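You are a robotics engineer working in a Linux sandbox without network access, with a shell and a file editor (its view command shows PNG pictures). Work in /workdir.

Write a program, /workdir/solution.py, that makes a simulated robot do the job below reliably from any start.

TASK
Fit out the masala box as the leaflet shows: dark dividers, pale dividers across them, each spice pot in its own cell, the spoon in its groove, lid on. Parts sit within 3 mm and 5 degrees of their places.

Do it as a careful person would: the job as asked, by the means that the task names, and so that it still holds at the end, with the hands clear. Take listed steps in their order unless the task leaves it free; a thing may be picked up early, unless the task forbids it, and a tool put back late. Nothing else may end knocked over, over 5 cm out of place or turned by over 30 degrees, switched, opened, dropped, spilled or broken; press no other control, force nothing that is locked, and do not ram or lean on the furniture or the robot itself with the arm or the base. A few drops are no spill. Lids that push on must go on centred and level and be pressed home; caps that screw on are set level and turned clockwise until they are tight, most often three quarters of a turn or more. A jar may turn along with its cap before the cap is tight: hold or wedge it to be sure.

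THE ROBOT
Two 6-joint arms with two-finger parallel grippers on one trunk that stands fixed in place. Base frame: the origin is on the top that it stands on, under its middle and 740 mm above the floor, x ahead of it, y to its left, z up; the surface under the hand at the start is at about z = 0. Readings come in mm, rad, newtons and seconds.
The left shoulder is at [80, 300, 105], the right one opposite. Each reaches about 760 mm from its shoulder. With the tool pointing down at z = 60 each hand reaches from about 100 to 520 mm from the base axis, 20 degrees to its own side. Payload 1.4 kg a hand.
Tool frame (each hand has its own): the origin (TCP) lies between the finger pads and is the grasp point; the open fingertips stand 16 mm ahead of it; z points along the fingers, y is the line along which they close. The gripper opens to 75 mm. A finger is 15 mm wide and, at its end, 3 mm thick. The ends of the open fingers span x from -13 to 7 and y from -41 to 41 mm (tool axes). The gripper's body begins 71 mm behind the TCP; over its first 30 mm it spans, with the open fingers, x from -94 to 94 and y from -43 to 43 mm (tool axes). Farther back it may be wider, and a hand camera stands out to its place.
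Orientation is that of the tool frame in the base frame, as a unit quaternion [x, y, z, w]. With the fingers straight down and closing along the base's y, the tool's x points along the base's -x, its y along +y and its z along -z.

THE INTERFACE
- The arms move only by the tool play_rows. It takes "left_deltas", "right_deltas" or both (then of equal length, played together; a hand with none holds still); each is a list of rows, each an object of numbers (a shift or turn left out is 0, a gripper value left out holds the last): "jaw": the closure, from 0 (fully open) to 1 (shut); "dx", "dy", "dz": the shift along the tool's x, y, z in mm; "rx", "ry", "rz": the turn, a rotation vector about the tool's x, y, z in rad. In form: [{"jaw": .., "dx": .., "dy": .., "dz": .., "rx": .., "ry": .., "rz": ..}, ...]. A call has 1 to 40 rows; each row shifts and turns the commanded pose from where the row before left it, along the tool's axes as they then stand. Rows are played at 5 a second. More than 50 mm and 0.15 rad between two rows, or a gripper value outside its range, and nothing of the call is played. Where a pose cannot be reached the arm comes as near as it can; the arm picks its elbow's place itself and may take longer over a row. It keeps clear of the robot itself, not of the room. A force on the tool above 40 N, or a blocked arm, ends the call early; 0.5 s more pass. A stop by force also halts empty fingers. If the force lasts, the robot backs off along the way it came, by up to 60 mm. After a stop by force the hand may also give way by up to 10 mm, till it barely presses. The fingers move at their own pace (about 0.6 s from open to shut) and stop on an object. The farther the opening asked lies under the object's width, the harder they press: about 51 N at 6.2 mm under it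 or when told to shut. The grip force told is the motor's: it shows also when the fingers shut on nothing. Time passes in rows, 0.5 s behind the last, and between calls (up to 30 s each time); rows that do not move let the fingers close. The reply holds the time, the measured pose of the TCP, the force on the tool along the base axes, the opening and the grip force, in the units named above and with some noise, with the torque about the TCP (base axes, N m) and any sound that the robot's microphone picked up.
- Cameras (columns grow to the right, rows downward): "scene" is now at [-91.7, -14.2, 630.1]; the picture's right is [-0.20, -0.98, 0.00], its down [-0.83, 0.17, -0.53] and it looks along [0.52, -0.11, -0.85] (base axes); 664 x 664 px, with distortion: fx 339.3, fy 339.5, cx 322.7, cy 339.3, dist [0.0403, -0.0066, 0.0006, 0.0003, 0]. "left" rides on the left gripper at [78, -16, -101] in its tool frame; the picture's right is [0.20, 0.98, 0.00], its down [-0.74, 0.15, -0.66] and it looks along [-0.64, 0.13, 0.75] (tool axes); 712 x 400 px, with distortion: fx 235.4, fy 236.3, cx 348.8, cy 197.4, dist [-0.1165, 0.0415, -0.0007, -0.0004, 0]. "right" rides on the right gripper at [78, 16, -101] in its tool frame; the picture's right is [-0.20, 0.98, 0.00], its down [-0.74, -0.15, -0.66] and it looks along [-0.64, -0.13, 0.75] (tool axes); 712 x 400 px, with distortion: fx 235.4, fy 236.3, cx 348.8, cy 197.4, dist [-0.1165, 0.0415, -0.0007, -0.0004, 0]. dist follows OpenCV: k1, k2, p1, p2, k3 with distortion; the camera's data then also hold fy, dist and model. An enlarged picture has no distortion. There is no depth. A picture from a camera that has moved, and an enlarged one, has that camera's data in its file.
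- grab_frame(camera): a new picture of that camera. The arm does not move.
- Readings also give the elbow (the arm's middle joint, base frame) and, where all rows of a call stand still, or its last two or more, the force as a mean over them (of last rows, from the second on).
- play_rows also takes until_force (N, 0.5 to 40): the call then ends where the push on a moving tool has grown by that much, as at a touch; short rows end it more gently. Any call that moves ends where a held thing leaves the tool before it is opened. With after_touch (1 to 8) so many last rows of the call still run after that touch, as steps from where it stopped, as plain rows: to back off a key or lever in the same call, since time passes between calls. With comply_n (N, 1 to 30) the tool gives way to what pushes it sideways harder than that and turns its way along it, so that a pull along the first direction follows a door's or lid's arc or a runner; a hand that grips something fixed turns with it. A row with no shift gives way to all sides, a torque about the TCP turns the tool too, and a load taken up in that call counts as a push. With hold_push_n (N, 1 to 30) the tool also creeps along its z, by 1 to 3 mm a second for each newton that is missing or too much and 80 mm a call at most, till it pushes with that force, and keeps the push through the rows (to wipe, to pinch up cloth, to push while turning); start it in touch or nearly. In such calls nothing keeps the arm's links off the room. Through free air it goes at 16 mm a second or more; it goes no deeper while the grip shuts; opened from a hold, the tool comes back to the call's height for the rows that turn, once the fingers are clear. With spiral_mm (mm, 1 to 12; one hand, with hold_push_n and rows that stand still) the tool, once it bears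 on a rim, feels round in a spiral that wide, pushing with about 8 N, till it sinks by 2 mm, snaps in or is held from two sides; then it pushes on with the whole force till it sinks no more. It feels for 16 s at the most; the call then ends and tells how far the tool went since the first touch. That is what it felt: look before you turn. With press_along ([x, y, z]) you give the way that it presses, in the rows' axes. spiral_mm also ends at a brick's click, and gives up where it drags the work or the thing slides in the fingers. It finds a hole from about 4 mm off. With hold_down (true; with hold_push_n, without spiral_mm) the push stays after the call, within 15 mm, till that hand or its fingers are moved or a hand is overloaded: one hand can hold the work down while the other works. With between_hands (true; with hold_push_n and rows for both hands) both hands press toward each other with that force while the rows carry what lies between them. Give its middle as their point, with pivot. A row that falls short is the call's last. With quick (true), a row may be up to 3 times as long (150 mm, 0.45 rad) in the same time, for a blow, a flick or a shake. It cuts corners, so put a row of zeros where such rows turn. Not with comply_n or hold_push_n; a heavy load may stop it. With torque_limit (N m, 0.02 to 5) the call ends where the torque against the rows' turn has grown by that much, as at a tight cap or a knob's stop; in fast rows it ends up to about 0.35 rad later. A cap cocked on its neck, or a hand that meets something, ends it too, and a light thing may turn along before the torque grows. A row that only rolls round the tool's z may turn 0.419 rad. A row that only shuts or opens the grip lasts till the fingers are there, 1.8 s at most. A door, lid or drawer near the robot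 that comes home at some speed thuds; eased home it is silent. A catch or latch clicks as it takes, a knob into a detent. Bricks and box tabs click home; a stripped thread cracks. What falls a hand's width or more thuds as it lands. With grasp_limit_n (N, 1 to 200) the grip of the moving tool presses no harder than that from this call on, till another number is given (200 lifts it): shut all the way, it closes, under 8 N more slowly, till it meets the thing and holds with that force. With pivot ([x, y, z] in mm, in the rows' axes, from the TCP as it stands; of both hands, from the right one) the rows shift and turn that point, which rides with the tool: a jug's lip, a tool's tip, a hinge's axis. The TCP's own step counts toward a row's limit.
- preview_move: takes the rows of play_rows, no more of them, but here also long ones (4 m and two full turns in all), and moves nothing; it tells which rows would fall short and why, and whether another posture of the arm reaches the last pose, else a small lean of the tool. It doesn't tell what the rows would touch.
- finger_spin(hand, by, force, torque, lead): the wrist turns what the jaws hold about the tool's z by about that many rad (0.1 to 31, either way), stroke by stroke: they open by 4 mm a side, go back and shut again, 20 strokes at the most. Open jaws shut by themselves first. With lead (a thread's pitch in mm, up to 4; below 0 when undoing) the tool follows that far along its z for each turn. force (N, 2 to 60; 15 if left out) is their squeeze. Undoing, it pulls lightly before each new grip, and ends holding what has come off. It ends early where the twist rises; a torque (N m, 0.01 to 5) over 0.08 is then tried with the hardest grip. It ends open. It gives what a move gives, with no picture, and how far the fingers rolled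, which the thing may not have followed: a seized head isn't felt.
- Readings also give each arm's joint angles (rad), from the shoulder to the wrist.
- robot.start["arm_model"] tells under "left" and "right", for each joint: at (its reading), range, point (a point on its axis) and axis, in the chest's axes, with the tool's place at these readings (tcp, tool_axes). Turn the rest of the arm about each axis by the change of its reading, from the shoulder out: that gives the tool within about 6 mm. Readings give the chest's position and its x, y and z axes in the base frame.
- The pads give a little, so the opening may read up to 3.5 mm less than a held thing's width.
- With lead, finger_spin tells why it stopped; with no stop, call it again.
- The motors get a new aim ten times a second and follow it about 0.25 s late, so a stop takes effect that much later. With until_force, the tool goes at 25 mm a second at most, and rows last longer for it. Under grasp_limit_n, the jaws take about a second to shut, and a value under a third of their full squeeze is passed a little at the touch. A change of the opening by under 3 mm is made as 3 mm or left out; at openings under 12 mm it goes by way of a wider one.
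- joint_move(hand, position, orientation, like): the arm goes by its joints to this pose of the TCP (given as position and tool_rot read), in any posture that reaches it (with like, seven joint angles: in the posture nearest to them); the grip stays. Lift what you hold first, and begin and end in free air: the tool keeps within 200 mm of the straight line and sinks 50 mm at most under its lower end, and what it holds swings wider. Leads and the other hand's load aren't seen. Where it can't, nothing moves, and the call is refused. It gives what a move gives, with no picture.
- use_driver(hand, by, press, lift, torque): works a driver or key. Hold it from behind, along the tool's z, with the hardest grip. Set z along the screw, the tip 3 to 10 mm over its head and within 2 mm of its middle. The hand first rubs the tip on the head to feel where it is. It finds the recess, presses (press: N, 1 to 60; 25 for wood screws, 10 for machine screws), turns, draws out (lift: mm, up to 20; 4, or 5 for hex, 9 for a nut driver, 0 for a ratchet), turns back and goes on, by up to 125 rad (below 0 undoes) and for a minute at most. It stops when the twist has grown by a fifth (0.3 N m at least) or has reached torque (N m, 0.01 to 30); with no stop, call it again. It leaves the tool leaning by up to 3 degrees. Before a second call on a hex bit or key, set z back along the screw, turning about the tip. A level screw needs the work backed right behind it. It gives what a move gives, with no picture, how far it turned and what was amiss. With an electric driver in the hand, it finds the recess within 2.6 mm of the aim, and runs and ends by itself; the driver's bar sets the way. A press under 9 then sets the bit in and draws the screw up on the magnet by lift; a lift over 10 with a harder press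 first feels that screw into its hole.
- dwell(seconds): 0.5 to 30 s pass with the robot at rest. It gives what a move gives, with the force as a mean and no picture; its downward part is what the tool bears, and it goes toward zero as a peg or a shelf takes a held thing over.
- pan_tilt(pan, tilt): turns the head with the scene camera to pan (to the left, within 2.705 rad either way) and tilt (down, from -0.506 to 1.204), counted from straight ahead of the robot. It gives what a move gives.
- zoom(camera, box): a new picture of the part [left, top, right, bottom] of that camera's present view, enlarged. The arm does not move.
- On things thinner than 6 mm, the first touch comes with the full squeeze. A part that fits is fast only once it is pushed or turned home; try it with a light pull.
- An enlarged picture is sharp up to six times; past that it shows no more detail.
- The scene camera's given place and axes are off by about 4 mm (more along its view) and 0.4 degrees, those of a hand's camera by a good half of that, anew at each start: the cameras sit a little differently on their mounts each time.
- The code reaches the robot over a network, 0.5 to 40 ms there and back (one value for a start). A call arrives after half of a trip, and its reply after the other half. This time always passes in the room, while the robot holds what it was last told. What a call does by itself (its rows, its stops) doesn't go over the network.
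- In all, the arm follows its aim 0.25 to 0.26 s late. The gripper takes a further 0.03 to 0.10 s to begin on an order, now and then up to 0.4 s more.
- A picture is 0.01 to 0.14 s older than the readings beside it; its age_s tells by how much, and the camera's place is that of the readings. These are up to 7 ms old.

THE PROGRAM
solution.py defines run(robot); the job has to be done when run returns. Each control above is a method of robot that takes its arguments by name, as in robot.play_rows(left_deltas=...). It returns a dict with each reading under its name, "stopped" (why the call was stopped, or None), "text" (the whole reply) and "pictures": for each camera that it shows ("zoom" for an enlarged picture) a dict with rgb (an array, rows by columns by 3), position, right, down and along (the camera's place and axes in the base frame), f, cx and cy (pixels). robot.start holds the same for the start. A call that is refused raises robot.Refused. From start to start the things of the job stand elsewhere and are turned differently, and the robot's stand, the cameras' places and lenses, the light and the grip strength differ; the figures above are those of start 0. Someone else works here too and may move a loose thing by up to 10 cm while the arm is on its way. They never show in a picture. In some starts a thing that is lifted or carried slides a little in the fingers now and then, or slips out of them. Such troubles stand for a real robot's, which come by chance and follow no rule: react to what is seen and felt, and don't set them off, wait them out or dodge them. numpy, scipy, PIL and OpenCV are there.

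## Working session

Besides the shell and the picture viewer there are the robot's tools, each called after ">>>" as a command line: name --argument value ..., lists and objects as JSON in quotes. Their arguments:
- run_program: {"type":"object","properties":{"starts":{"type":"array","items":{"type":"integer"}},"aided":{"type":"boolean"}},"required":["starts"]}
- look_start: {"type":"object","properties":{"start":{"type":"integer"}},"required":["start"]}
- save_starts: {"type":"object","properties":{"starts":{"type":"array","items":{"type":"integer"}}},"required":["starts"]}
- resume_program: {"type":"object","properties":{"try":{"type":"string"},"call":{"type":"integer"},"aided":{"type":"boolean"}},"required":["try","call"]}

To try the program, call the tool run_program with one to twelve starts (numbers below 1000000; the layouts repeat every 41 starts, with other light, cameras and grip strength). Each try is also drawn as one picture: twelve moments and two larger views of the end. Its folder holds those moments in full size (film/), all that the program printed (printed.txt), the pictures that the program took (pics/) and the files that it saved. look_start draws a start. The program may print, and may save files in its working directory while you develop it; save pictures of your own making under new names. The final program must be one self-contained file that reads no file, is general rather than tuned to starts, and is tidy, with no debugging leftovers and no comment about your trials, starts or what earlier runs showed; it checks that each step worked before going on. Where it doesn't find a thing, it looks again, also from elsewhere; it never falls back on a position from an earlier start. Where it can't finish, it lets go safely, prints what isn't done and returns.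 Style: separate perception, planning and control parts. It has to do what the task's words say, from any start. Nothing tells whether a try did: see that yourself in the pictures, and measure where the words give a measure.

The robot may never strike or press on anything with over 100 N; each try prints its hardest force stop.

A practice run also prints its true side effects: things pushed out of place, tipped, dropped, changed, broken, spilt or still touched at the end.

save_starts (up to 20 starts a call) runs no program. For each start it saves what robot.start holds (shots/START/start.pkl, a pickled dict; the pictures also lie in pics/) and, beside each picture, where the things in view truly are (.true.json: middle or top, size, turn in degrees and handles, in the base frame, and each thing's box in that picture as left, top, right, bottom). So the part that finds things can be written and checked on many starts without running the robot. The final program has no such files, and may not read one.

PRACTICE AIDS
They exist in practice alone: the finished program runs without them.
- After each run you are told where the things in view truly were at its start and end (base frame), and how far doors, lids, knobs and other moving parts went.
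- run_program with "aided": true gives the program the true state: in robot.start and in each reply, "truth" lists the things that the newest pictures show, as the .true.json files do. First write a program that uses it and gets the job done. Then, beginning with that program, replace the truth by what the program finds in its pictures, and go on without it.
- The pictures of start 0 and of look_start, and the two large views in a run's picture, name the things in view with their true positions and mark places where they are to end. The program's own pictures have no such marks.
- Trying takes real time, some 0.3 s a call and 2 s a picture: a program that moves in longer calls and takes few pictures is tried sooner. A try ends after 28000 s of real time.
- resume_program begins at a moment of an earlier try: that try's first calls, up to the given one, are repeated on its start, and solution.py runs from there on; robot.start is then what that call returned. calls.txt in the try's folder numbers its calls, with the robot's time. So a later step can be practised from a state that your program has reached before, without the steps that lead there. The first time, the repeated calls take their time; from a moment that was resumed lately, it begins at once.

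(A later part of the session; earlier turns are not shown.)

```bash
cd /workdir/dev/s; cat 10_geometry.py 20_kit.py 25_estimate.py 30_arms.py
```

```text
"""Fits out the masala box as its leaflet shows.

Lengths are in mm and angles in rad. A pose is a 4 x 4 matrix; a small change of a pose is a
six-vector (shift, then turn) in that pose's own axes.

The file has these parts: geometry, the parts of the kit, the arms' model, perception, planning,
control, and the job itself.
"""
import itertools
from dataclasses import dataclass

import cv2
import numpy as np
from scipy.linalg import block_diag
from scipy.optimize import linear_sum_assignment
from scipy.spatial.transform import Rotation

DEG = np.pi / 180
HANDS = ("left", "right")


class Trouble(Exception):
    """A step did not work out."""


# ======================================================================================
# Geometry
# ======================================================================================

def rot(vector):
    return cv2.Rodrigues(np.array(vector, float))[0]


def rx(angle):
    return rot((angle, 0, 0))


def ry(angle):
    return rot((0, angle, 0))


def rz(angle):
    return rot((0, 0, angle))


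def rotvec(R):
    return Rotation.from_matrix(R).as_rotvec()


def pose(R=None, p=(0, 0, 0)):
    T = np.eye(4)
    T[:3, 3] = p
    if R is not None:
        T[:3, :3] = R
    return T


def shift(x=0.0, y=0.0, z=0.0):
    return pose(None, (x, y, z))


def flat(x, y, yaw=0.0, z=0.0):
    """The pose of something that stands upright."""
    return pose(rz(yaw), (x, y, z))


def inv(T):
    return pose(T[:3, :3].T, -T[:3, :3].T @ T[:3, 3])


def apply(T, points):
    return np.asarray(points, float) @ T[:3, :3].T + T[:3, 3]


def twist(change):
    return pose(rot(change[3:]), change[:3])


def change(A, B):
    """The six-vector that leads from pose A to pose B."""
    T = inv(A) @ B
    return np.r_[T[:3, 3], rotvec(T[:3, :3])]


def adjoint(T):
    """Carries a six-vector from the axes of T into those that T is given in."""
    R, p = T[:3, :3], T[:3, 3]
    return np.block([[R, np.cross(p, R.T).T], [np.zeros((3, 3)), R]])


def spread(shifts, turns):
    """A covariance from standard deviations in mm and in degrees."""
    return np.diag(np.r_[np.broadcast_to(shifts, 3), np.broadcast_to(turns, 3) * DEG] ** 2)


def yaw_of(T):
    return np.arctan2(T[1, 0], T[0, 0])


def lean_of(T):
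    return np.arccos(np.clip(T[2, 2], -1, 1))


def grounded(T, z=0.0):
    return flat(T[0, 3], T[1, 3], yaw_of(T), z)


def apart(A, B):
    """The level distance between two poses."""
    return np.hypot(*(A[:2, 3] - B[:2, 3]))


def between(A, B, part):
    turn = rotvec(A[:3, :3].T @ B[:3, :3])
    return pose(A[:3, :3] @ rot(turn * part), A[:3, 3] + (B[:3, 3] - A[:3, 3]) * part)


def grid(*axes):
    return np.array(list(itertools.product(*axes)), float)


def circle(radius, z, count):
    angle = np.arange(count) * 2 * np.pi / count
    return np.c_[radius * np.cos(angle), radius * np.sin(angle), np.full(count, z)]


class Shape:
    """A solid of blocks (x0, x1, y0, y1, z0, z1) and upright drums (x, y, radius, z0, z1).

    Its outline is made of the blocks' creases, the drums' sides and the given rings (x, y, radius, z).
    """

    def __init__(self, blocks=(), drums=(), rings=(), step=3.0, fewest=1):
        blocks = np.array(blocks, float).reshape(-1, 3, 2)
        self.low, self.high = blocks.min(2), blocks.max(2)
        self.drums = np.array(drums, float).reshape(-1, 5)
        self.step = step
        edges = list(self._creases(fewest))
        for x, y, radius, z in rings:
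            ring = circle(1.0, 0.0, int(2 * np.pi * radius / step))
            edges.append((ring * radius + (x, y, z), np.cross((0, 0, 1), ring)))
        self.points, self.tangents = (np.vstack(part) for part in zip(*edges))
        lows = [*self.low, *[(x - r, y - r, z0) for x, y, r, z0, _ in self.drums]]
        highs = [*self.high, *[(x + r, y + r, z1) for x, y, r, _, z1 in self.drums]]
        self.bounds = np.array([np.min(lows, 0), np.max(highs, 0)])
        self.corners = grid(*self.bounds.T)

    def _creases(self, fewest):
        axes = np.eye(3)
        for (low, high), a in itertools.product(zip(self.low, self.high), range(3)):
            u, w = (a + 1) % 3, (a + 2) % 3
            count = max(fewest, round((high[a] - low[a]) / self.step))
            along = low[a] + (np.arange(count) + 0.5) * (high[a] - low[a]) / count
            for at_u, at_w in grid((low[u], high[u]), (low[w], high[w])):
                line = along[:, None] * axes[a] + at_u * axes[u] + at_w * axes[w]
                solid = sum(self.distance(line + 0.05 * (i * axes[u] + j * axes[w])) < 0
                            for i in (-1, 1) for j in (-1, 1))
                line = line[solid % 2 == 1]
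                yield line, np.tile(axes[a], (len(line), 1))

    def outline(self, eye):
        """Points on the edges that may show from this eye, and the edges' directions there."""
        points, tangents = [self.points], [self.tangents]
        for x, y, radius, z0, z1 in self.drums:
            way = eye[:2] - (x, y)
            if np.hypot(*way) > 1.1 * radius:
                z = np.arange(z0 + self.step / 2, z1, self.step)
                for side in (-1, 1):
                    angle = np.arctan2(way[1], way[0]) + side * np.arccos(radius / np.hypot(*way))
                    points.append(grid([x + radius * np.cos(angle)], [y + radius * np.sin(angle)], z))
                    tangents.append(np.tile((0.0, 0.0, 1.0), (len(z), 1)))
        return np.vstack(points), np.vstack(tangents)

    def hides(self, eye, points, skin=0.08):
        """Whether the solid lies between the eye and each point."""
        way = points - eye
        way[np.abs(way) < 1e-9] = 1e-9
        a = (self.low + skin - eye) / way[:, None]
        b = (self.high - skin - eye) / way[:, None]
        enter, leave = np.minimum(a, b).max(2), np.maximum(a, b).min(2)
        hidden = ((enter < leave) & (enter < 1) & (leave > 0)).any(1)
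        for x, y, radius, z0, z1 in self.drums:
            off, square = eye[:2] - (x, y), (way[:, :2] ** 2).sum(1)
            middle = -way[:, :2] @ off / square
            half = np.sqrt(np.maximum(middle ** 2 - (off @ off - (radius - skin) ** 2) / square, 0))
            a, b = (z0 + skin - eye[2]) / way[:, 2], (z1 - skin - eye[2]) / way[:, 2]
            enter = np.maximum(middle - half, np.minimum(a, b))
            leave = np.minimum(middle + half, np.maximum(a, b))
            hidden |= (enter < leave) & (enter < 1) & (leave > 0)
        return hidden

    def distance(self, points):
        """How far each point lies from the solid; below zero inside it."""
        def from_gaps(gaps):
            return np.linalg.norm(np.maximum(gaps, 0), axis=-1) + np.minimum(gaps.max(-1), 0)
        gaps = np.maximum(self.low - points[:, None], points[:, None] - self.high)
        nearest = from_gaps(gaps).min(1, initial=np.inf)
        for x, y, radius, z0, z1 in self.drums:
            gaps = np.c_[np.hypot(points[:, 0] - x, points[:, 1] - y) - radius,
                         np.maximum(z0 - points[:, 2], points[:, 2] - z1)]
            nearest = np.minimum(nearest, from_gaps(gaps))
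        return nearest


# ======================================================================================
# The parts of the kit and their places, from the leaflet
#
# Each part's frame lies under its middle. The box's x runs along the groove to the right and
# its y from the groove to the back.
# ======================================================================================

FLOOR, LEDGE, RIM = 6.0, 24.0, 34.0
GRID_Y, PITCH, SLOT = 16.0, 58.0, 2.6
DIVIDER_HALF, DIVIDER_HEIGHT = 87.5, 26.0
POT_RADIUS, POT_HEIGHT = 25.0, 42.0
SPOON_REST_HEIGHT = 12.0
LEAFLET_LEAN = 30 * DEG


def unslotted(half):
    """The stretches of a wall or a divider that lie beside its two slots."""
    inner, outer = PITCH / 2 - SLOT, PITCH / 2 + SLOT
    return (-half, -outer), (-inner, inner), (outer, half)


def box_shape():
    front, back = GRID_Y - 88, GRID_Y + 88
    blocks = [(-98, 98, -114, 114, 0, FLOOR), (-63, 63, -104, -77, FLOOR, 20),
              (-88, 88, back, 108, FLOOR, RIM), (-88, 88, -108, -104, FLOOR, RIM), (-88, 88, -77, front, FLOOR, RIM)]
    for s in (-1, 1):
        blocks += [(s * 92, s * 98, -114, 114, FLOOR, LEDGE), (-92, 92, s * 108, s * 114, FLOOR, LEDGE),
                   (s * 88, s * 92, -108, 108, FLOOR, RIM), (s * 63, s * 88, -104, -77, FLOOR, RIM)]
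        blocks += [(a, b, GRID_Y + s * 85, GRID_Y + s * 88, FLOOR, RIM) for a, b in unslotted(88)]
        blocks += [(s * 85, s * 88, GRID_Y + a, GRID_Y + b, FLOOR, RIM) for a, b in unslotted(85)]
    return Shape(blocks)


def divider_shape(notches_up):
    whole, notched = ((0, 13), (13, 26)) if notches_up else ((13, 26), (0, 13))
    return Shape([(-DIVIDER_HALF, DIVIDER_HALF, -2, 2, *whole)]
                 + [(a, b, -2, 2, *notched) for a, b in unslotted(DIVIDER_HALF)], step=2.0, fewest=7)


def lid_shape():
    blocks = [(-84, 84, -5, 5, 30, 33)]
    for s in (-1, 1):
        blocks += [(s * 93, s * 98, -114, 114, 0, 30), (-93, 93, s * 109, s * 114, 0, 30),
                   (s * 84, s * 98, -114, 114, 30, 33), (-84, 84, s * 100, s * 114, 30, 33)]
    return Shape(blocks, drums=[(0, 0, 9, 45, 55)])


BOX, LID = box_shape(), lid_shape()
DARK, PALE = divider_shape(True), divider_shape(False)
POT = Shape(drums=[(0, 0, 25.2, 0, 41)], step=2.0,
            rings=[(0, 0, 25.45, 6.65), (0, 0, 25.35, 29.7), (0, 0, 25.6, 41.05), (0, 0, 22.3, 41.9)])
SPOON = Shape([(-56, 35, -4.4, 4.4, 2, 5.4)], drums=[(45, 0, 9, 0.5, 3.2)], step=1.5, fewest=4,
              rings=[(45, 0, 11.1, 6.5), (45, 0, 9.7, 6.5), (45, 0, 6.7, 3.3)])
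RACK = Shape([(-55, 55, -50, 50, 0, FLOOR)]
             + [(s * 39, s * 55, y0, y1, FLOOR, 15) for s in (-1, 1)
                for y0, y1 in ((-50, -44.8), (-39.2, -16.8), (-11.2, 11.2), (16.8, 39.2), (44.8, 50))])
SPOON_REST = Shape([(-40, 40, -15, 15, 0, 3), (-40, -32, -15, 15, 3, 12), (32, 40, -15, 15, 3, 12)])
LEAFLET = Shape([(0, 1, -210, 210, 0, 300)], step=6.0)

# Where the dividers stand in their rack, and where they go in the box.
RACKED = [(kind, shift(0, y, FLOOR)) for kind, y in (("dark", 42), ("dark", 14), ("pale", -14), ("pale", -42))]
SLOTS = {"dark": [flat(0, GRID_Y + s * PITCH / 2, 0, FLOOR) for s in (1, -1)],
         "pale": [flat(s * PITCH / 2, GRID_Y, 90 * DEG, FLOOR) for s in (1, -1)]}

# The pots, row by row from the back and each row from the left.
POT_ROWS = (("yellow", "red", "green"), ("black", "white", "brown"), ("orange", "pink", "beige"))
CELLS = {colour: shift((column - 1) * PITCH, GRID_Y + (1 - row) * PITCH, FLOOR)
         for row, colours in enumerate(POT_ROWS) for column, colour in enumerate(colours)}
GROOVE = shift(0, -90.5, 20)
LID_ON = shift(0, 0, LEDGE)



# ======================================================================================
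# Estimation
# ======================================================================================

class Estimate:
    """Numbers that are only roughly known, with one covariance for them all: a Kalman filter.

    Its methods take where, a function that gives a pose, and the unknowns on which that depends.
    """

    def __init__(self):
        self.values, self.cov = np.zeros(0), np.zeros((0, 0))

    def add(self, deviations):
        """Takes in new unknowns that start at zero. Returns their indices."""
        self.values = np.r_[self.values, np.zeros(len(deviations))]
        self.cov = block_diag(self.cov, np.diag(np.square(deviations)))
        return list(range(len(self.values) - len(deviations), len(self.values)))

    def loosen(self, unknowns, deviations):
        self.cov[unknowns, unknowns] += np.square(deviations)

    def _slopes(self, where, unknowns):
        here, slopes = where(), np.zeros((6, len(self.values)))
        for i in unknowns:
            self.values[i] += 1e-4
            slopes[:, i] = change(here, where()) / 1e-4
            self.values[i] -= 1e-4
        return slopes

    def doubt(self, where, unknowns):
        """The covariance of the pose."""
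        H = self._slopes(where, unknowns)
        return H @ self.cov @ H.T

    def surprise(self, where, unknowns, seen, noise):
        miss = change(where(), seen)
        return miss @ np.linalg.solve(self.doubt(where, unknowns) + noise, miss)

    def learn(self, where, unknowns, seen, noise):
        """Takes in that the pose was seen here. A very surprising sight counts for less."""
        noise = noise * max(1.0, self.surprise(where, unknowns, seen, noise) / 25)
        before = self.values
        for _ in range(2):
            H = self._slopes(where, unknowns)
            gain = self.cov @ H.T @ np.linalg.inv(H @ self.cov @ H.T + noise)
            self.values = before + gain @ (change(where(), seen) + H @ (self.values - before))
        self.cov -= gain @ H @ self.cov
        self.cov = (self.cov + self.cov.T) / 2

# ======================================================================================
# The arms: kinematics, bulk, and the model of what their readings leave out
# ======================================================================================

BASES = {"left": np.array([60.0, 300.0, 0.0]), "right": np.array([60.0, -300.0, 0.0])}
SHOULDER, UPPER_ARM, FOREARM, WRIST = np.array([20.0, 0, 105]), 264.0, np.array([245.0, 0, 60]), 74.0
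WRIST_IN_TOOL = np.array([-44.0, 0, -166.3])
TOOL_AXES = np.array([[0, 0, 1.0], [0, 1, 0], [-1, 0, 0]])
JOINT_LOW = np.array([-2.5, -1.45, 0.42, -1.53, -1.53, -2.05])
JOINT_HIGH = np.array([2.5, 2.0, 3.0, 1.53, 1.53, 2.05])
FULL_OPENING, FINGERTIP = 75.0, 16.0


def pointing(heading, tilt=0.0):
    """The tool's axes with the fingers down, then tilted out towards the heading."""
    return rz(heading) @ ry(np.pi - tilt)


def joints_for(hand, tool):
    """The joint angles that put the tool at this pose, or None."""
    centre = apply(tool, WRIST_IN_TOOL) - BASES[hand]
    swing = np.arctan2(centre[1], centre[0])
    M = rz(-swing) @ tool[:3, :3] @ TOOL_AXES.T
    pitch = np.arctan2(-M[2, 0], M[0, 0])
    out = np.hypot(*centre[:2]) - WRIST * np.cos(pitch) - SHOULDER[0]
    up = centre[2] + WRIST * np.sin(pitch) - SHOULDER[2]
    forearm = np.linalg.norm(FOREARM)
    cosine = (out ** 2 + up ** 2 - UPPER_ARM ** 2 - forearm ** 2) / (2 * UPPER_ARM * forearm)
    if abs(cosine) > 1:
        return None
    bend = np.arccos(cosine)
    shoulder = np.arctan2(out, up) - np.arctan2(forearm * np.sin(bend), UPPER_ARM + forearm * cosine)
    elbow = bend + np.arctan2(FOREARM[2], FOREARM[0])
    return np.array([swing, shoulder, elbow, pitch - shoulder - elbow + np.pi / 2,
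                     np.arcsin(np.clip(M[1, 0], -1, 1)), np.arctan2(-M[1, 2], M[1, 1])])


def joint_room(q):
    """How far the joints are from their limits."""
    return -1.0 if q is None else min((q - JOINT_LOW).min(), (JOINT_HIGH - q).min())


def links(hand, q):
    """The places of shoulder, elbow and wrist, and the tool's pose."""
    R = rz(q[0])
    shoulder = BASES[hand] + R @ SHOULDER
    R = R @ ry(q[1])
    elbow = shoulder + R[:, 2] * UPPER_ARM
    R = R @ ry(q[2] - np.pi / 2)
    wrist = elbow + R @ FOREARM
    R = R @ ry(q[3])
    centre = wrist + R[:, 0] * WRIST
    R = R @ rz(q[4]) @ rx(q[5]) @ TOOL_AXES
    return shoulder, elbow, wrist, pose(R, centre - R @ WRIST_IN_TOOL)


def tool_at(hand, q):
    return links(hand, q)[3]


def finger_points(opening):
    """Points on both fingers' surfaces, in the tool's frame."""
    points = []
    for z, back, thick in ((16, -5, 3), (9, -10, 4.5), (1, -16, 6), (-11, -26, 9), (-24, -38, 14),
                           (-40, -52, 19), (-55, -65, 25)):
        for x, y in ((8, 0), (8, thick), (back / 2, 0.8 * thick), (back, 0), (back, 0.5 * thick)):
            points += [(x, side * (opening / 2 + y), z) for side in (-1, 1)]
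    return np.array(points, float)


def body_balls(hand):
    """Balls (x, y, z, radius) that cover the gripper's body and camera, in the tool's frame."""
    side = -1 if hand == "left" else 1
    body = np.c_[grid((-78, -37, 4), (-30, 0, 30), (-82, -108)), np.full(18, 19.0)]
    return np.vstack([body, [(82, 17 * side, -105, 23), (50, 10 * side, -120, 18), (20, 0, -128, 18),
                             (-44, 0, -130, 42), (*WRIST_IN_TOOL, 46)]])


def arm_balls(hand, q):
    """Balls that cover the links, from the upper arm to the wrist."""
    shoulder, elbow, wrist, _ = links(hand, q)
    knee = elbow + rz(q[0]) @ ry(q[1] + q[2] - np.pi / 2) @ (60, 0, 60)
    upper = [(*(shoulder + (elbow - shoulder) * t), r) for t, r in ((0.3, 40), (0.55, 42), (0.8, 55), (1, 58))]
    lower = [(*(knee + (wrist - knee) * t), r) for t, r in ((0, 52), (0.33, 42), (0.66, 42), (1, 48))]
    return np.array(upper + lower)


class ArmModel:
    """What one arm's readings leave out.

    The unknowns are an offset of each joint, the give of shoulder, elbow and wrist under the
    arm's weight, and a shift of its base.
    """

    def __init__(self, hand, estimate):
        self.hand, self.estimate = hand, estimate
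        self.unknowns = estimate.add(np.r_[np.array([1.2, 1.5, 1.5, 2.5, 2.5, 2.5, 0.7, 0.7, 0.4]) * DEG, 3, 3, 2])

    def _offsets(self, q):
        values = self.estimate.values[self.unknowns]
        shoulder, elbow, wrist, tool = links(self.hand, q)
        weight, outward = apply(tool, (-30, 0, -110)), rz(q[0])[:, 0]
        levers = np.array([(weight - joint) @ outward for joint in (shoulder, elbow, wrist)]) / (300, 300, 100)
        return values[:6] + np.r_[0, values[6:9] * levers, 0, 0]

    def _base(self):
        return shift(*self.estimate.values[self.unknowns[9:]])

    def true(self, q):
        """Where the tool truly is when the joints read q."""
        return self._base() @ tool_at(self.hand, q + self._offsets(q))

    def joints(self, tool):
        """What the joints read when the tool truly is at this pose, or None."""
        q = joints_for(self.hand, inv(self._base()) @ tool)
        return q if q is None else q - self._offsets(q - self._offsets(q))


class Arm:
    """One arm as it was last read, what it was last told, and its camera."""

    def __init__(self, hand, start, estimate):
        self.hand, self.model = hand, ArmModel(hand, estimate)
        self.read(start)
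        self.camera = HandCamera(start["pictures"][hand], self)
        self.aim, self.aim_sure = self.reading, False
        self.park = np.r_[self.q[0], -30 * DEG, 74 * DEG, 46 * DEG, 0, 0]
        self.calibrated = False

    def read(self, reply):
        self.reading = pose(Rotation.from_quat(reply[f"{self.hand}_tool_rot"]).as_matrix(),
                            reply[f"{self.hand}_position"])
        angles, side = reply[f"{self.hand}_joint angles"], -1 if self.hand == "left" else 1
        self.q = np.array([side * angles[0], angles[1], angles[3], angles[4],
                           -side * (angles[5] - np.pi / 2), side * angles[6]])
        self.opening = reply[f"{self.hand}_opening"]
        self.force = np.array(reply[f"{self.hand}_ft_force"], float)

    @property
    def pose(self):
        """Where the tool truly is, as far as that is known."""
        return self.model.true(self.q) @ inv(tool_at(self.hand, self.q)) @ self.reading

    @property
    def parked(self):
        return np.abs(self.q - self.park).max() < 0.1

    def reading_at(self, tool):
        """What the tool's pose reads when it truly is at this pose."""
        q = self.model.joints(tool)
        if q is None:
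            raise Trouble(f"the {self.hand} arm cannot reach that far")
        return tool_at(self.hand, q)
```

```bash
cd /workdir/dev/s; cat 35_world.py 40_fitting.py 45_search.py
```

```text
# ======================================================================================
# What is known about the table
# ======================================================================================

class Thing:
    """A part with its pose. place is counted from its base: another thing, an arm, or None for the table.

    haunts are the bases and places where it has lain or was about to be put.
    """

    def __init__(self, estimate, name, kind, shape):
        self.estimate, self.name, self.kind, self.shape = estimate, name, kind, shape
        self.base, self.place, self.unknowns = None, None, []
        self.gripped, self.last_seen, self.haunts = None, None, []
        self.radius, self.score = np.linalg.norm(shape.bounds[1, :2]), 0.0

    @property
    def known(self):
        return self.place is not None and (not isinstance(self.base, Thing) or self.base.known)

    @property
    def pose(self):
        if self.unknowns:
            return self.place @ flat(*self.estimate.values[self.unknowns])
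        return self.place if self.base is None else self.base.pose @ self.place

    def put(self, base, place):
        self.base, self.place, self.unknowns = base, place, []

    def stand(self, place, doubt):
        """Has it stand upright on the table, within about this distance of the place."""
        self.put(None, place)
        self.unknowns = self.estimate.add(np.zeros(3))
        self.nudged(doubt)

    def nudged(self, by):
        if self.unknowns:
            turn = 0 if self.kind == "pot" else by / self.radius
            self.estimate.loosen(self.unknowns, (by, by, turn))

    def lose(self):
        if self.known:
            self.last_seen = self.pose
        self.put(None, None)


class World:
    def __init__(self):
        self.estimate = Estimate()
        self.things = []
        self.leaflet = self._new("leaflet", "leaflet", LEAFLET)
        self.box, self.lid = self._new("box", "box", BOX), self._new("lid", "lid", LID)
        self.rack, self.rest = self._new("divider rack", "rack", RACK), self._new("spoon rest", "rest", SPOON_REST)
        self.spoon = self._new("spoon", "spoon", SPOON, self.rest, shift(z=SPOON_REST_HEIGHT))
        self.dividers = [self._new(f"{kind} divider", kind, DARK if kind == "dark" else PALE, self.rack, place)
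                         for kind, place in RACKED]
        self.pots = {colour: self._new(f"{colour} pot", "pot", POT) for colour in CELLS}
        self.table = np.vstack([circle(70, 0, 8)[:, :2] + (x, base[1]) for base in BASES.values() for x in (-180, 60)])

    def _new(self, name, kind, shape, base=None, place=None):
        thing = Thing(self.estimate, name, kind, shape)
        self.things.append(thing)
        if base is not None:
            thing.put(base, place)
            thing.haunts.append((base, place))
        return thing

    def on(self, base):
        return [thing for thing in self.things if thing.base is base and thing.place is not None]

    def standing(self):
        """The parts that are known to stand on the table."""
        return [thing for thing in self.things if thing.unknowns]

    def group(self, thing):
        """The shapes of a thing and of what it carries, with their poses in its frame."""
        return [(thing.shape, np.eye(4))] + [(part.shape, part.place) for part in self.on(thing)]

    def load(self, arm):
        return next(iter(self.on(arm)), None)

    def around(self, thing=None):
        """The shapes and poses of all that is known, but for this thing and what it carries."""
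        return [(other.shape, other.pose) for other in self.things
                if other.known and (thing is None or thing not in (other, other.base))]

    def widen_table(self, points):
        self.table = cv2.convexHull(np.vstack([self.table, points]).astype(np.float32))[:, 0]

    def inside_table(self, points):
        """How far each point lies inside the table's edge, seen from above."""
        sides = np.roll(self.table, -1, 0) - self.table
        inward = sides[:, ::-1] * (-1, 1) / np.linalg.norm(sides, axis=1)[:, None]
        return (points[:, :2] @ inward.T - (self.table * inward).sum(1)).min(1)


# ======================================================================================
# Perception: pictures, and fitting the parts' edges to them
# ======================================================================================

def camera_pose(picture):
    axes = np.array([picture["right"], picture["down"], picture["along"]]).T
    return pose(Rotation.from_matrix(axes).as_matrix(), picture["position"])


class Lens:
    def __init__(self, picture):
        self.size = np.array(picture["rgb"].shape[1::-1])
        self.f = np.array([picture["f"], picture.get("fy", picture["f"])])
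        self.centre = np.array([picture["cx"], picture["cy"]])
        self.dist = np.array(picture.get("dist", np.zeros(5)), float)

    def pixels(self, points):
        """Pixels of points in the camera's axes; those behind or beside it land far outside."""
        x, y = np.moveaxis(points[..., :2] / np.maximum(points[..., 2:], 1e-3), -1, 0)
        k1, k2, p1, p2, k3 = self.dist
        r = np.minimum(x * x + y * y, 5.0)
        gain = 1 + r * (k1 + r * (k2 + r * k3))
        bent = np.stack([x * gain + 2 * p1 * x * y + p2 * (r + 2 * x * x),
                         y * gain + 2 * p2 * x * y + p1 * (r + 2 * y * y)], -1)
        return np.where(points[..., 2:] > 5, np.clip(bent * self.f + self.centre, -9999, 9999), -9999.0)

    def rays(self, pixels):
        K = np.array([[self.f[0], 0, self.centre[0]], [0, self.f[1], self.centre[1]], [0, 0, 1]])
        plane = cv2.undistortPoints(np.array(pixels, float)[:, None], K, self.dist)[:, 0]
        return np.c_[plane, np.ones(len(plane))]

    def shows(self, pixels, border=4):
        return ((pixels > border) & (pixels < self.size - 1 - border)).all(-1)


def chroma(logs):
    """Red and blue against green, which the light's strength does not change."""
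    return logs[..., [0, 2]] - logs[..., 1:2]


def sample(image, pixels):
    pixels = pixels.astype(np.float32)
    values = cv2.remap(image, pixels[..., 0], pixels[..., 1], cv2.INTER_LINEAR, borderMode=cv2.BORDER_REPLICATE)
    return values.reshape(*pixels.shape[:2], -1)


class View:
    """A picture, the camera that it comes from, that camera's pose, and a mask of where the robot is in the way."""

    def __init__(self, picture, source, table_chroma=None):
        self.lens, self.source, self.camera = Lens(picture), source, source.pose
        self.light = cv2.GaussianBlur(picture["rgb"].astype(np.float32) + 8, (0, 0), 0.6)
        self.logs = np.log(self.light)
        self.covered = np.zeros(self.logs.shape[:2], np.uint8)
        if table_chroma is not None:
            self.mark_table(table_chroma)

    def mark_table(self, table_chroma):
        """Rates each pixel from 0, the table's colour, to 1, that of something else."""
        unlike = np.linalg.norm(chroma(cv2.GaussianBlur(self.logs, (0, 0), 0.7)) - table_chroma, axis=-1)
        self.foreign = np.clip((unlike - 0.14) / 0.22, 0, 1).astype(np.float32)

    def project(self, points):
        return self.lens.pixels(apply(inv(self.camera), points))

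    def on_level(self, pixels, z=0.0):
        """The points at height z that these pixels show."""
        rays = self.lens.rays(pixels) @ self.camera[:3, :3].T
        return self.camera[:3, 3] + rays * ((z - self.camera[2, 3]) / np.minimum(rays[:, 2:], -1e-3))

    def cover(self, points, margin=3.0):
        """Masks the convex hull of these points."""
        local = apply(inv(self.camera), points)
        pixels = self.lens.pixels(local[local[:, 2] > 5])
        if len(pixels) >= 3:
            hull = cv2.convexHull(np.round(pixels).astype(np.int32))
            cv2.fillConvexPoly(self.covered, hull, 1)
            cv2.polylines(self.covered, [hull], True, 1, max(1, int(2 * margin)))

    def open_at(self, pixels):
        inside = self.lens.shows(pixels)
        column, row = np.moveaxis(np.where(inside[..., None], pixels, 0).astype(int), -1, 0)
        return inside & (self.covered[row, column] == 0)


def hidden_by(solids, eye, points, skin=0.08):
    """Whether any of the solids, each a shape and its pose, hides each point from the eye."""
    hidden = np.zeros(len(points), bool)
    for shape, T in solids:
        back = inv(T)
        hidden |= shape.hides(apply(back, eye), apply(back, points), skin)
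    return hidden


def edge_peaks(image, pixels, normals, reach, stride, polarity=None, count=4):
    """The strongest steps of an image along each normal: their offsets in pixels and their sizes.

    Without a polarity any step counts, and its size is taken in proportion to the brightness.
    """
    offsets = np.arange(-reach - 2, reach + 3) * stride
    line = pixels[:, None] + offsets[:, None] * normals[:, None]
    along = (normals[:, ::-1] * (-stride, stride))[:, None]
    profile = sum(sample(image, line + k * along) for k in range(-2, 3)) / 5
    step = profile[:, 2:] - profile[:, :-2]
    size = np.linalg.norm(step, axis=2) if polarity is None else step[..., 0] * polarity[:, None]
    before, here, after = size[:, :-2], size[:, 1:-1], size[:, 2:]
    peak = (here > before) & (here >= after) & (here > 0)
    between_pixels = np.where(peak, 0.5 * (before - after) / np.minimum(before - 2 * here + after, -1e-9), 0)
    if polarity is None:
        here = np.linalg.norm(np.log(profile[:, 3:-1] / profile[:, 1:-3]), axis=2)
    best = np.argsort(-here * peak, axis=1)[:, :count]
    return (np.take_along_axis(offsets[2:-2] + stride * between_pixels, best, 1),
            np.take_along_axis(here * peak, best, 1))


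class Fit:
    """Finds the pose of a rigid group of parts from their edges in one or more views.

    parts are shapes with their poses in the group's frame, others are solids that stand around.
    guess and cov tell what is known beforehand. The result is in pose; score tells from 0 to 1
    how well the edges were met, count how many points of them were in view, and noise is the
    covariance that the pictures alone leave.
    """

    def __init__(self, views, parts, guess, cov, others=(), starts=120):
        self.views, self.parts, self.others = views, parts, list(others)
        self.guess, self.cov, self.pose = guess, cov, guess
        self.score, self.count, self.noise = 0.0, 0, cov
        self.random = np.random.default_rng(0)
        # Silhouettes against the table lead from a rough guess; all the edges finish.
        search = cov
        for _ in range(2 if self._swing(cov) > 7 else 0):
            if self._step(True, search, starts):
                search = search / 6
        while self._swing(search) > 5 and self._step(False, search, starts):
            search = search / 4
        for narrower, tries in ((1, starts), (16, starts // 6), (100, 1)):
            if not self._step(False, search / narrower, tries):
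                self.score = 0.0

    def _swing(self, cov):
        """By how many pixels the edges move, typically, within this covariance."""
        slopes = [self._edges(view, 150)[3] for view in self.views]
        return max((np.sqrt(np.mean((J @ cov * J).sum(1))) for J in slopes if len(J)), default=0.0)

    def _solids(self):
        return [(shape, self.pose @ T) for shape, T in self.parts] + self.others

    def _edges(self, view, most):
        """The edge points in view: pixels, normals, and how each moves along its normal with the pose."""
        eye, points, tangents = view.camera[:3, 3], [], []
        for shape, T in self.parts:
            p, t = shape.outline(apply(inv(self.pose @ T), eye))
            points.append(apply(T, p))
            tangents.append(t @ T[:3, :3].T)
        points, tangents = np.vstack(points), np.vstack(tangents)
        to_camera = inv(view.camera) @ self.pose
        keep = np.flatnonzero(view.open_at(view.lens.pixels(apply(to_camera, points))))
        keep = self.random.permutation(keep)[:3 * most]
        keep = keep[~hidden_by(self._solids(), eye, apply(self.pose, points[keep]))][:most]
        points, tangents = points[keep], tangents[keep]
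        pixels = view.lens.pixels(apply(to_camera, points))
        moves = np.stack([view.lens.pixels(apply(to_camera, points + 0.01 * axis)) - pixels
                          for axis in np.eye(3)], 1) / 0.01
        along = np.einsum("ni,nij->nj", tangents, moves)
        normals = along[:, ::-1] * (1, -1) / (np.linalg.norm(along, axis=1)[:, None] + 1e-9)
        slopes = np.einsum("nij,nj->ni", moves, normals)
        return points, pixels, normals, np.c_[slopes, np.cross(points, slopes)]

    def _matches(self, view, by_silhouette, search, most):
        """For each edge point in view: its slopes, and the offsets and worth of the steps it may lie on."""
        _, pixels, normals, J = self._edges(view, 3 * most if by_silhouette else most)
        if len(J) < 4:
            return None
        reach = 3 * np.sqrt(np.percentile((J @ search * J).sum(1), 90)) + 3
        if not by_silhouette:
            stride = max(1.0, reach / 20)
            image = view.light if stride < 1.3 else cv2.GaussianBlur(view.light, (0, 0), 0.5 * stride)
            offsets, sizes = edge_peaks(image, pixels, normals, int(reach / stride), stride, count=5)
            return J, offsets, sizes ** 2 / (sizes ** 2 + 0.06 ** 2)
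        gap = max(2.0, view.lens.f[0] / 300)
        behind, ahead = (hidden_by(self._solids(), view.camera[:3, 3], view.on_level(pixels + s * gap * normals, 0.2), 0)
                         for s in (-1, 1))
        rim = behind != ahead
        if rim.sum() < 25:
            return None
        stride = max(1.0, reach / 30)
        image = cv2.GaussianBlur(view.foreign, (0, 0), 0.6 * stride)
        offsets, sizes = edge_peaks(image, pixels[rim], normals[rim], int(reach / stride), stride,
                                    np.where(ahead[rim], 1, -1), 5)
        return J[rim], offsets, sizes ** 2 / (sizes ** 2 + 0.2 ** 2)

    def _step(self, by_silhouette, search, tries):
        """Slides the edges onto the pictures' steps from many starts and keeps the best outcome."""
        found = [self._matches(view, by_silhouette, search, 350 if tries > 1 else 1500) for view in self.views]
        found = [match for match in found if match]
        if not found:
            return False
        J, offsets, worth = (np.vstack(part) for part in zip(*found))
        prior, so_far = np.linalg.inv(self.cov), change(self.guess, self.pose)
        moves = self.random.normal(size=(tries, 6)) @ np.linalg.cholesky(search).T * 1.2
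        moves[0] = 0
        swing = np.sqrt(np.mean((J @ search * J).sum(1)))
        finest = max(2.0 if by_silhouette else 1.0, swing / 6)
        products = (J[:, :, None] * J[:, None]).reshape(len(J), 36)
        for width in np.geomspace(max(swing / 1.5, finest), finest, 7):
            misses = offsets - (moves @ J.T)[..., None]
            weights = worth / (1 + (misses / width) ** 2) ** 2
            nearest = weights.argmax(2)[..., None]
            weights, misses = (np.take_along_axis(part, nearest, 2)[..., 0] for part in (weights, misses))
            trust = min(1.0, 300 / len(J)) / width ** 2
            information = trust * (weights @ products).reshape(-1, 6, 6)
            pull = trust * (weights * misses) @ J - (so_far + moves) @ prior
            moves += np.linalg.solve(information + prior, pull[..., None])[..., 0]
        total = so_far + moves
        best = np.argmax(weights.mean(1) - 0.002 * (total @ prior * total).sum(1))
        self.pose = self.pose @ twist(moves[best])
        self.score, self.count = weights[best].mean(), len(J)
        self.noise = np.linalg.inv(information[best] + 1e-4 * prior)
        return True


# ======================================================================================
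# Perception: finding the parts from afar, by their colours on a top-down map
# ======================================================================================

# Red and blue against green, and brightness against the table's, all as logarithms.
POT_COLOURS = {"yellow": (0.29, -1.39, 0.22), "red": (1.07, -0.14, -0.79), "green": (-0.22, -0.71, 0.08),
               "black": (0.09, -0.06, -0.78), "white": (0.02, -0.05, 0.49), "brown": (0.33, -0.35, -0.48),
               "orange": (0.69, -0.72, -0.21), "pink": (0.63, 0.19, -0.2), "beige": (0.12, -0.3, 0.29)}
MATERIALS = {"wood": ((0.36, -0.29, -0.7), (0.17, 0.17, 0.6)), "pale": ((0.15, -0.34, 0.1), (0.17, 0.17, 0.35)),
             "dark": ((0.1, -0.12, -1.2), (0.25, 0.25, 0.45)), "paper": ((0.02, -0.07, 0.35), (0.09, 0.09, 0.4))}


def table_colour(view):
    """The commonest chroma in front of the robot, and the brightness that goes with it."""
    pixels = view.project(grid(np.arange(0, 600, 8), np.arange(-500, 500, 8), [0]))
    logs = sample(view.logs, pixels[None, view.open_at(pixels)])[0]
    tints = chroma(logs)
    counts, reds, blues = np.histogram2d(*tints.T, bins=50, range=((-1, 1), (-1, 1)))
    red, blue = np.unravel_index(cv2.blur(counts, (3, 3)).argmax(), counts.shape)
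    alike = np.hypot(*(tints - (reds[red] + 0.02, blues[blue] + 0.02)).T) < 0.1
    return np.median(tints[alike], 0), np.median(logs[alike, 1])


def frame_of(x, y, width):
    """The four strips that lie round a rectangle of these half sizes."""
    return [(-x - width, x + width, s * y, s * (y + width)) for s in (-1, 1)] + \
           [(s * x, s * (x + width), -y, y) for s in (-1, 1)]


def pattern_of(thing, world):
    """How a thing looks from above: the height to look at, and strips that show or lack a material."""
    if thing.kind == "box":
        return 20, [("wood", 1.0, frame_of(76, 92, 16)), ("foreign", 0.7, [(-70, 70, -85, 85)]),
                    ("wood", -0.7, frame_of(110, 126, 12))]
    if thing.kind == "lid":
        return 24, [("wood", 1.0, frame_of(86, 102, 12)), ("wood", -0.3, frame_of(112, 128, 10)),
                    ("wood", -1.0, [(-62, 62, 22, 78), (-62, 62, -78, -22)])]
    if thing.kind == "leaflet":
        return 0, [("paper", 1.0, [(3, 110, -195, 195)]), ("paper", -1.0, [(-30, -6, -210, 210)]),
                   ("paper", -0.5, [(-20, 70, 235, 265), (-20, 70, -265, -235)])]
    if thing.kind == "rack":
        strips = [(part.kind, 0.3, [(-85, 85, part.place[1, 3] - 5, part.place[1, 3] + 5)]) for part in world.on(thing)]
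        return 20, strips + [("foreign", 0.5, [(-50, 50, -45, 45)]), ("foreign", -0.5, frame_of(100, 62, 10))]
    if thing.kind == "rest":
        return 12, [("pale", 1.0, [(-52, 52, -4, 4)]), ("foreign", 0.3, [(-38, 38, -11, 11)]),
                    ("foreign", -1.0, frame_of(64, 24, 10))]
    raise ValueError(thing.kind)


class TopView:
    """A view laid out as a map at one height."""

    CELL, LOW, HIGH = 3.0, np.array([-200.0, -850.0]), np.array([950.0, 900.0])

    def __init__(self, view, z, brightness):
        x, y = np.meshgrid(*(np.arange(a, b, self.CELL) for a, b in zip(self.LOW, self.HIGH)))
        self.points = np.stack([x, y, np.full_like(x, z)], -1)
        pixels = view.project(self.points)
        logs = sample(view.logs, pixels)
        self.open = view.open_at(pixels)
        self.colour = np.dstack([chroma(logs), logs[..., 1] - brightness])
        self.foreign = sample(view.foreign, pixels)[..., 0]

    def material(self, name):
        if name == "foreign":
            share = self.foreign
        else:
            middle, width = MATERIALS[name]
            share = np.exp(-0.5 * (((self.colour - middle) / width) ** 2).sum(-1))
        return np.where(self.open, share, 0.3).astype(np.float32)

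    def table_points(self):
        """The outline of the largest patch of the table's colour."""
        bare = cv2.morphologyEx((self.open & (self.foreign < 0.1)).astype(np.uint8), cv2.MORPH_OPEN, np.ones((5, 5)))
        _, labels, stats, _ = cv2.connectedComponentsWithStats(bare)
        large = 1 + np.flatnonzero(stats[1:, cv2.CC_STAT_AREA] * self.CELL ** 2 > 100 ** 2)
        return self.points[np.isin(labels, large)][:, :2]

    def _peaks(self, scores, count, gap):
        scores = scores.copy()
        for _ in range(count):
            row, column = np.unravel_index(scores.argmax(), scores.shape)
            yield scores[row, column], row, column
            cv2.circle(scores, (int(column), int(row)), int(gap / self.CELL), -9, -1)

    def places(self, pattern, allowed, count=3):
        """The poses at which a pattern fits best."""
        reach = int(1.42 * max(np.abs(strips).max() for _, _, strips in pattern) / self.CELL) + 1
        offsets = np.stack(np.meshgrid(*[np.arange(-reach, reach + 1) * self.CELL] * 2), -1)
        maps = {name: self.material(name) for name, _, _ in pattern}
        yaws, scores = np.arange(0, 360, 6) * DEG, []
        for yaw in yaws:
            x, y = np.moveaxis(offsets @ rz(yaw)[:2, :2], -1, 0)
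            kernels = dict.fromkeys(maps, 0.0)
            for name, weight, strips in pattern:
                inside = np.any([((x - a) * (x - b) <= 0) & ((y - c) * (y - d) <= 0) for a, b, c, d in strips], 0)
                kernels[name] = kernels[name] + weight * inside / inside.sum()
            scores.append(sum(cv2.filter2D(maps[name], -1, kernels[name].astype(np.float32)) for name in maps))
        best, which = np.where(allowed, np.max(scores, 0), -9).astype(np.float32), np.argmax(scores, 0)
        return [flat(*self.points[row, column, :2], yaws[which[row, column]])
                for _, row, column in self._peaks(best, count, 30)]

    def discs(self, allowed, count):
        """The places that look most like a pot's top: an even disc that differs from what lies round it."""
        offsets = np.arange(-12, 13) * self.CELL
        radius = np.hypot(*np.meshgrid(offsets, offsets))
        disc, ring = (((a <= radius) & (radius <= b)).astype(np.float32) for a, b in ((0, 17), (28, 35)))
        disc, ring = disc / disc.sum(), ring / ring.sum()
        colour = (self.colour * (1, 1, 0.6)).astype(np.float32)
        inner = cv2.filter2D(colour, -1, disc)
        uneven = np.sqrt(np.maximum(cv2.filter2D(colour ** 2, -1, disc) - inner ** 2, 0).sum(-1))
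        foreign = self.material("foreign")
        scores = cv2.filter2D(foreign, -1, disc) - cv2.filter2D(foreign, -1, ring) - 1.5 * uneven
        peaks = self._peaks(np.where(allowed & self.open, scores, -9).astype(np.float32), count, 36)
        return [flat(*self.points[row, column, :2]) for score, row, column in peaks if score > 0.05]


def top_colour(view, pot, brightness):
    """The colour of a pot's top at this pose, or None where too little of it shows."""
    pixels = view.project(apply(pot, np.vstack([circle(r, POT_HEIGHT, r * 2) for r in (5, 11, 17)])))
    shown = view.open_at(pixels)
    if shown.mean() < 0.3:
        return None
    logs = np.median(sample(view.logs, pixels[None, shown])[0], 0)
    return np.r_[chroma(logs), logs[1] - brightness]


def colour_gap(colour, name):
    return np.linalg.norm((colour - POT_COLOURS[name]) * (1, 0.8, 0.5))
```

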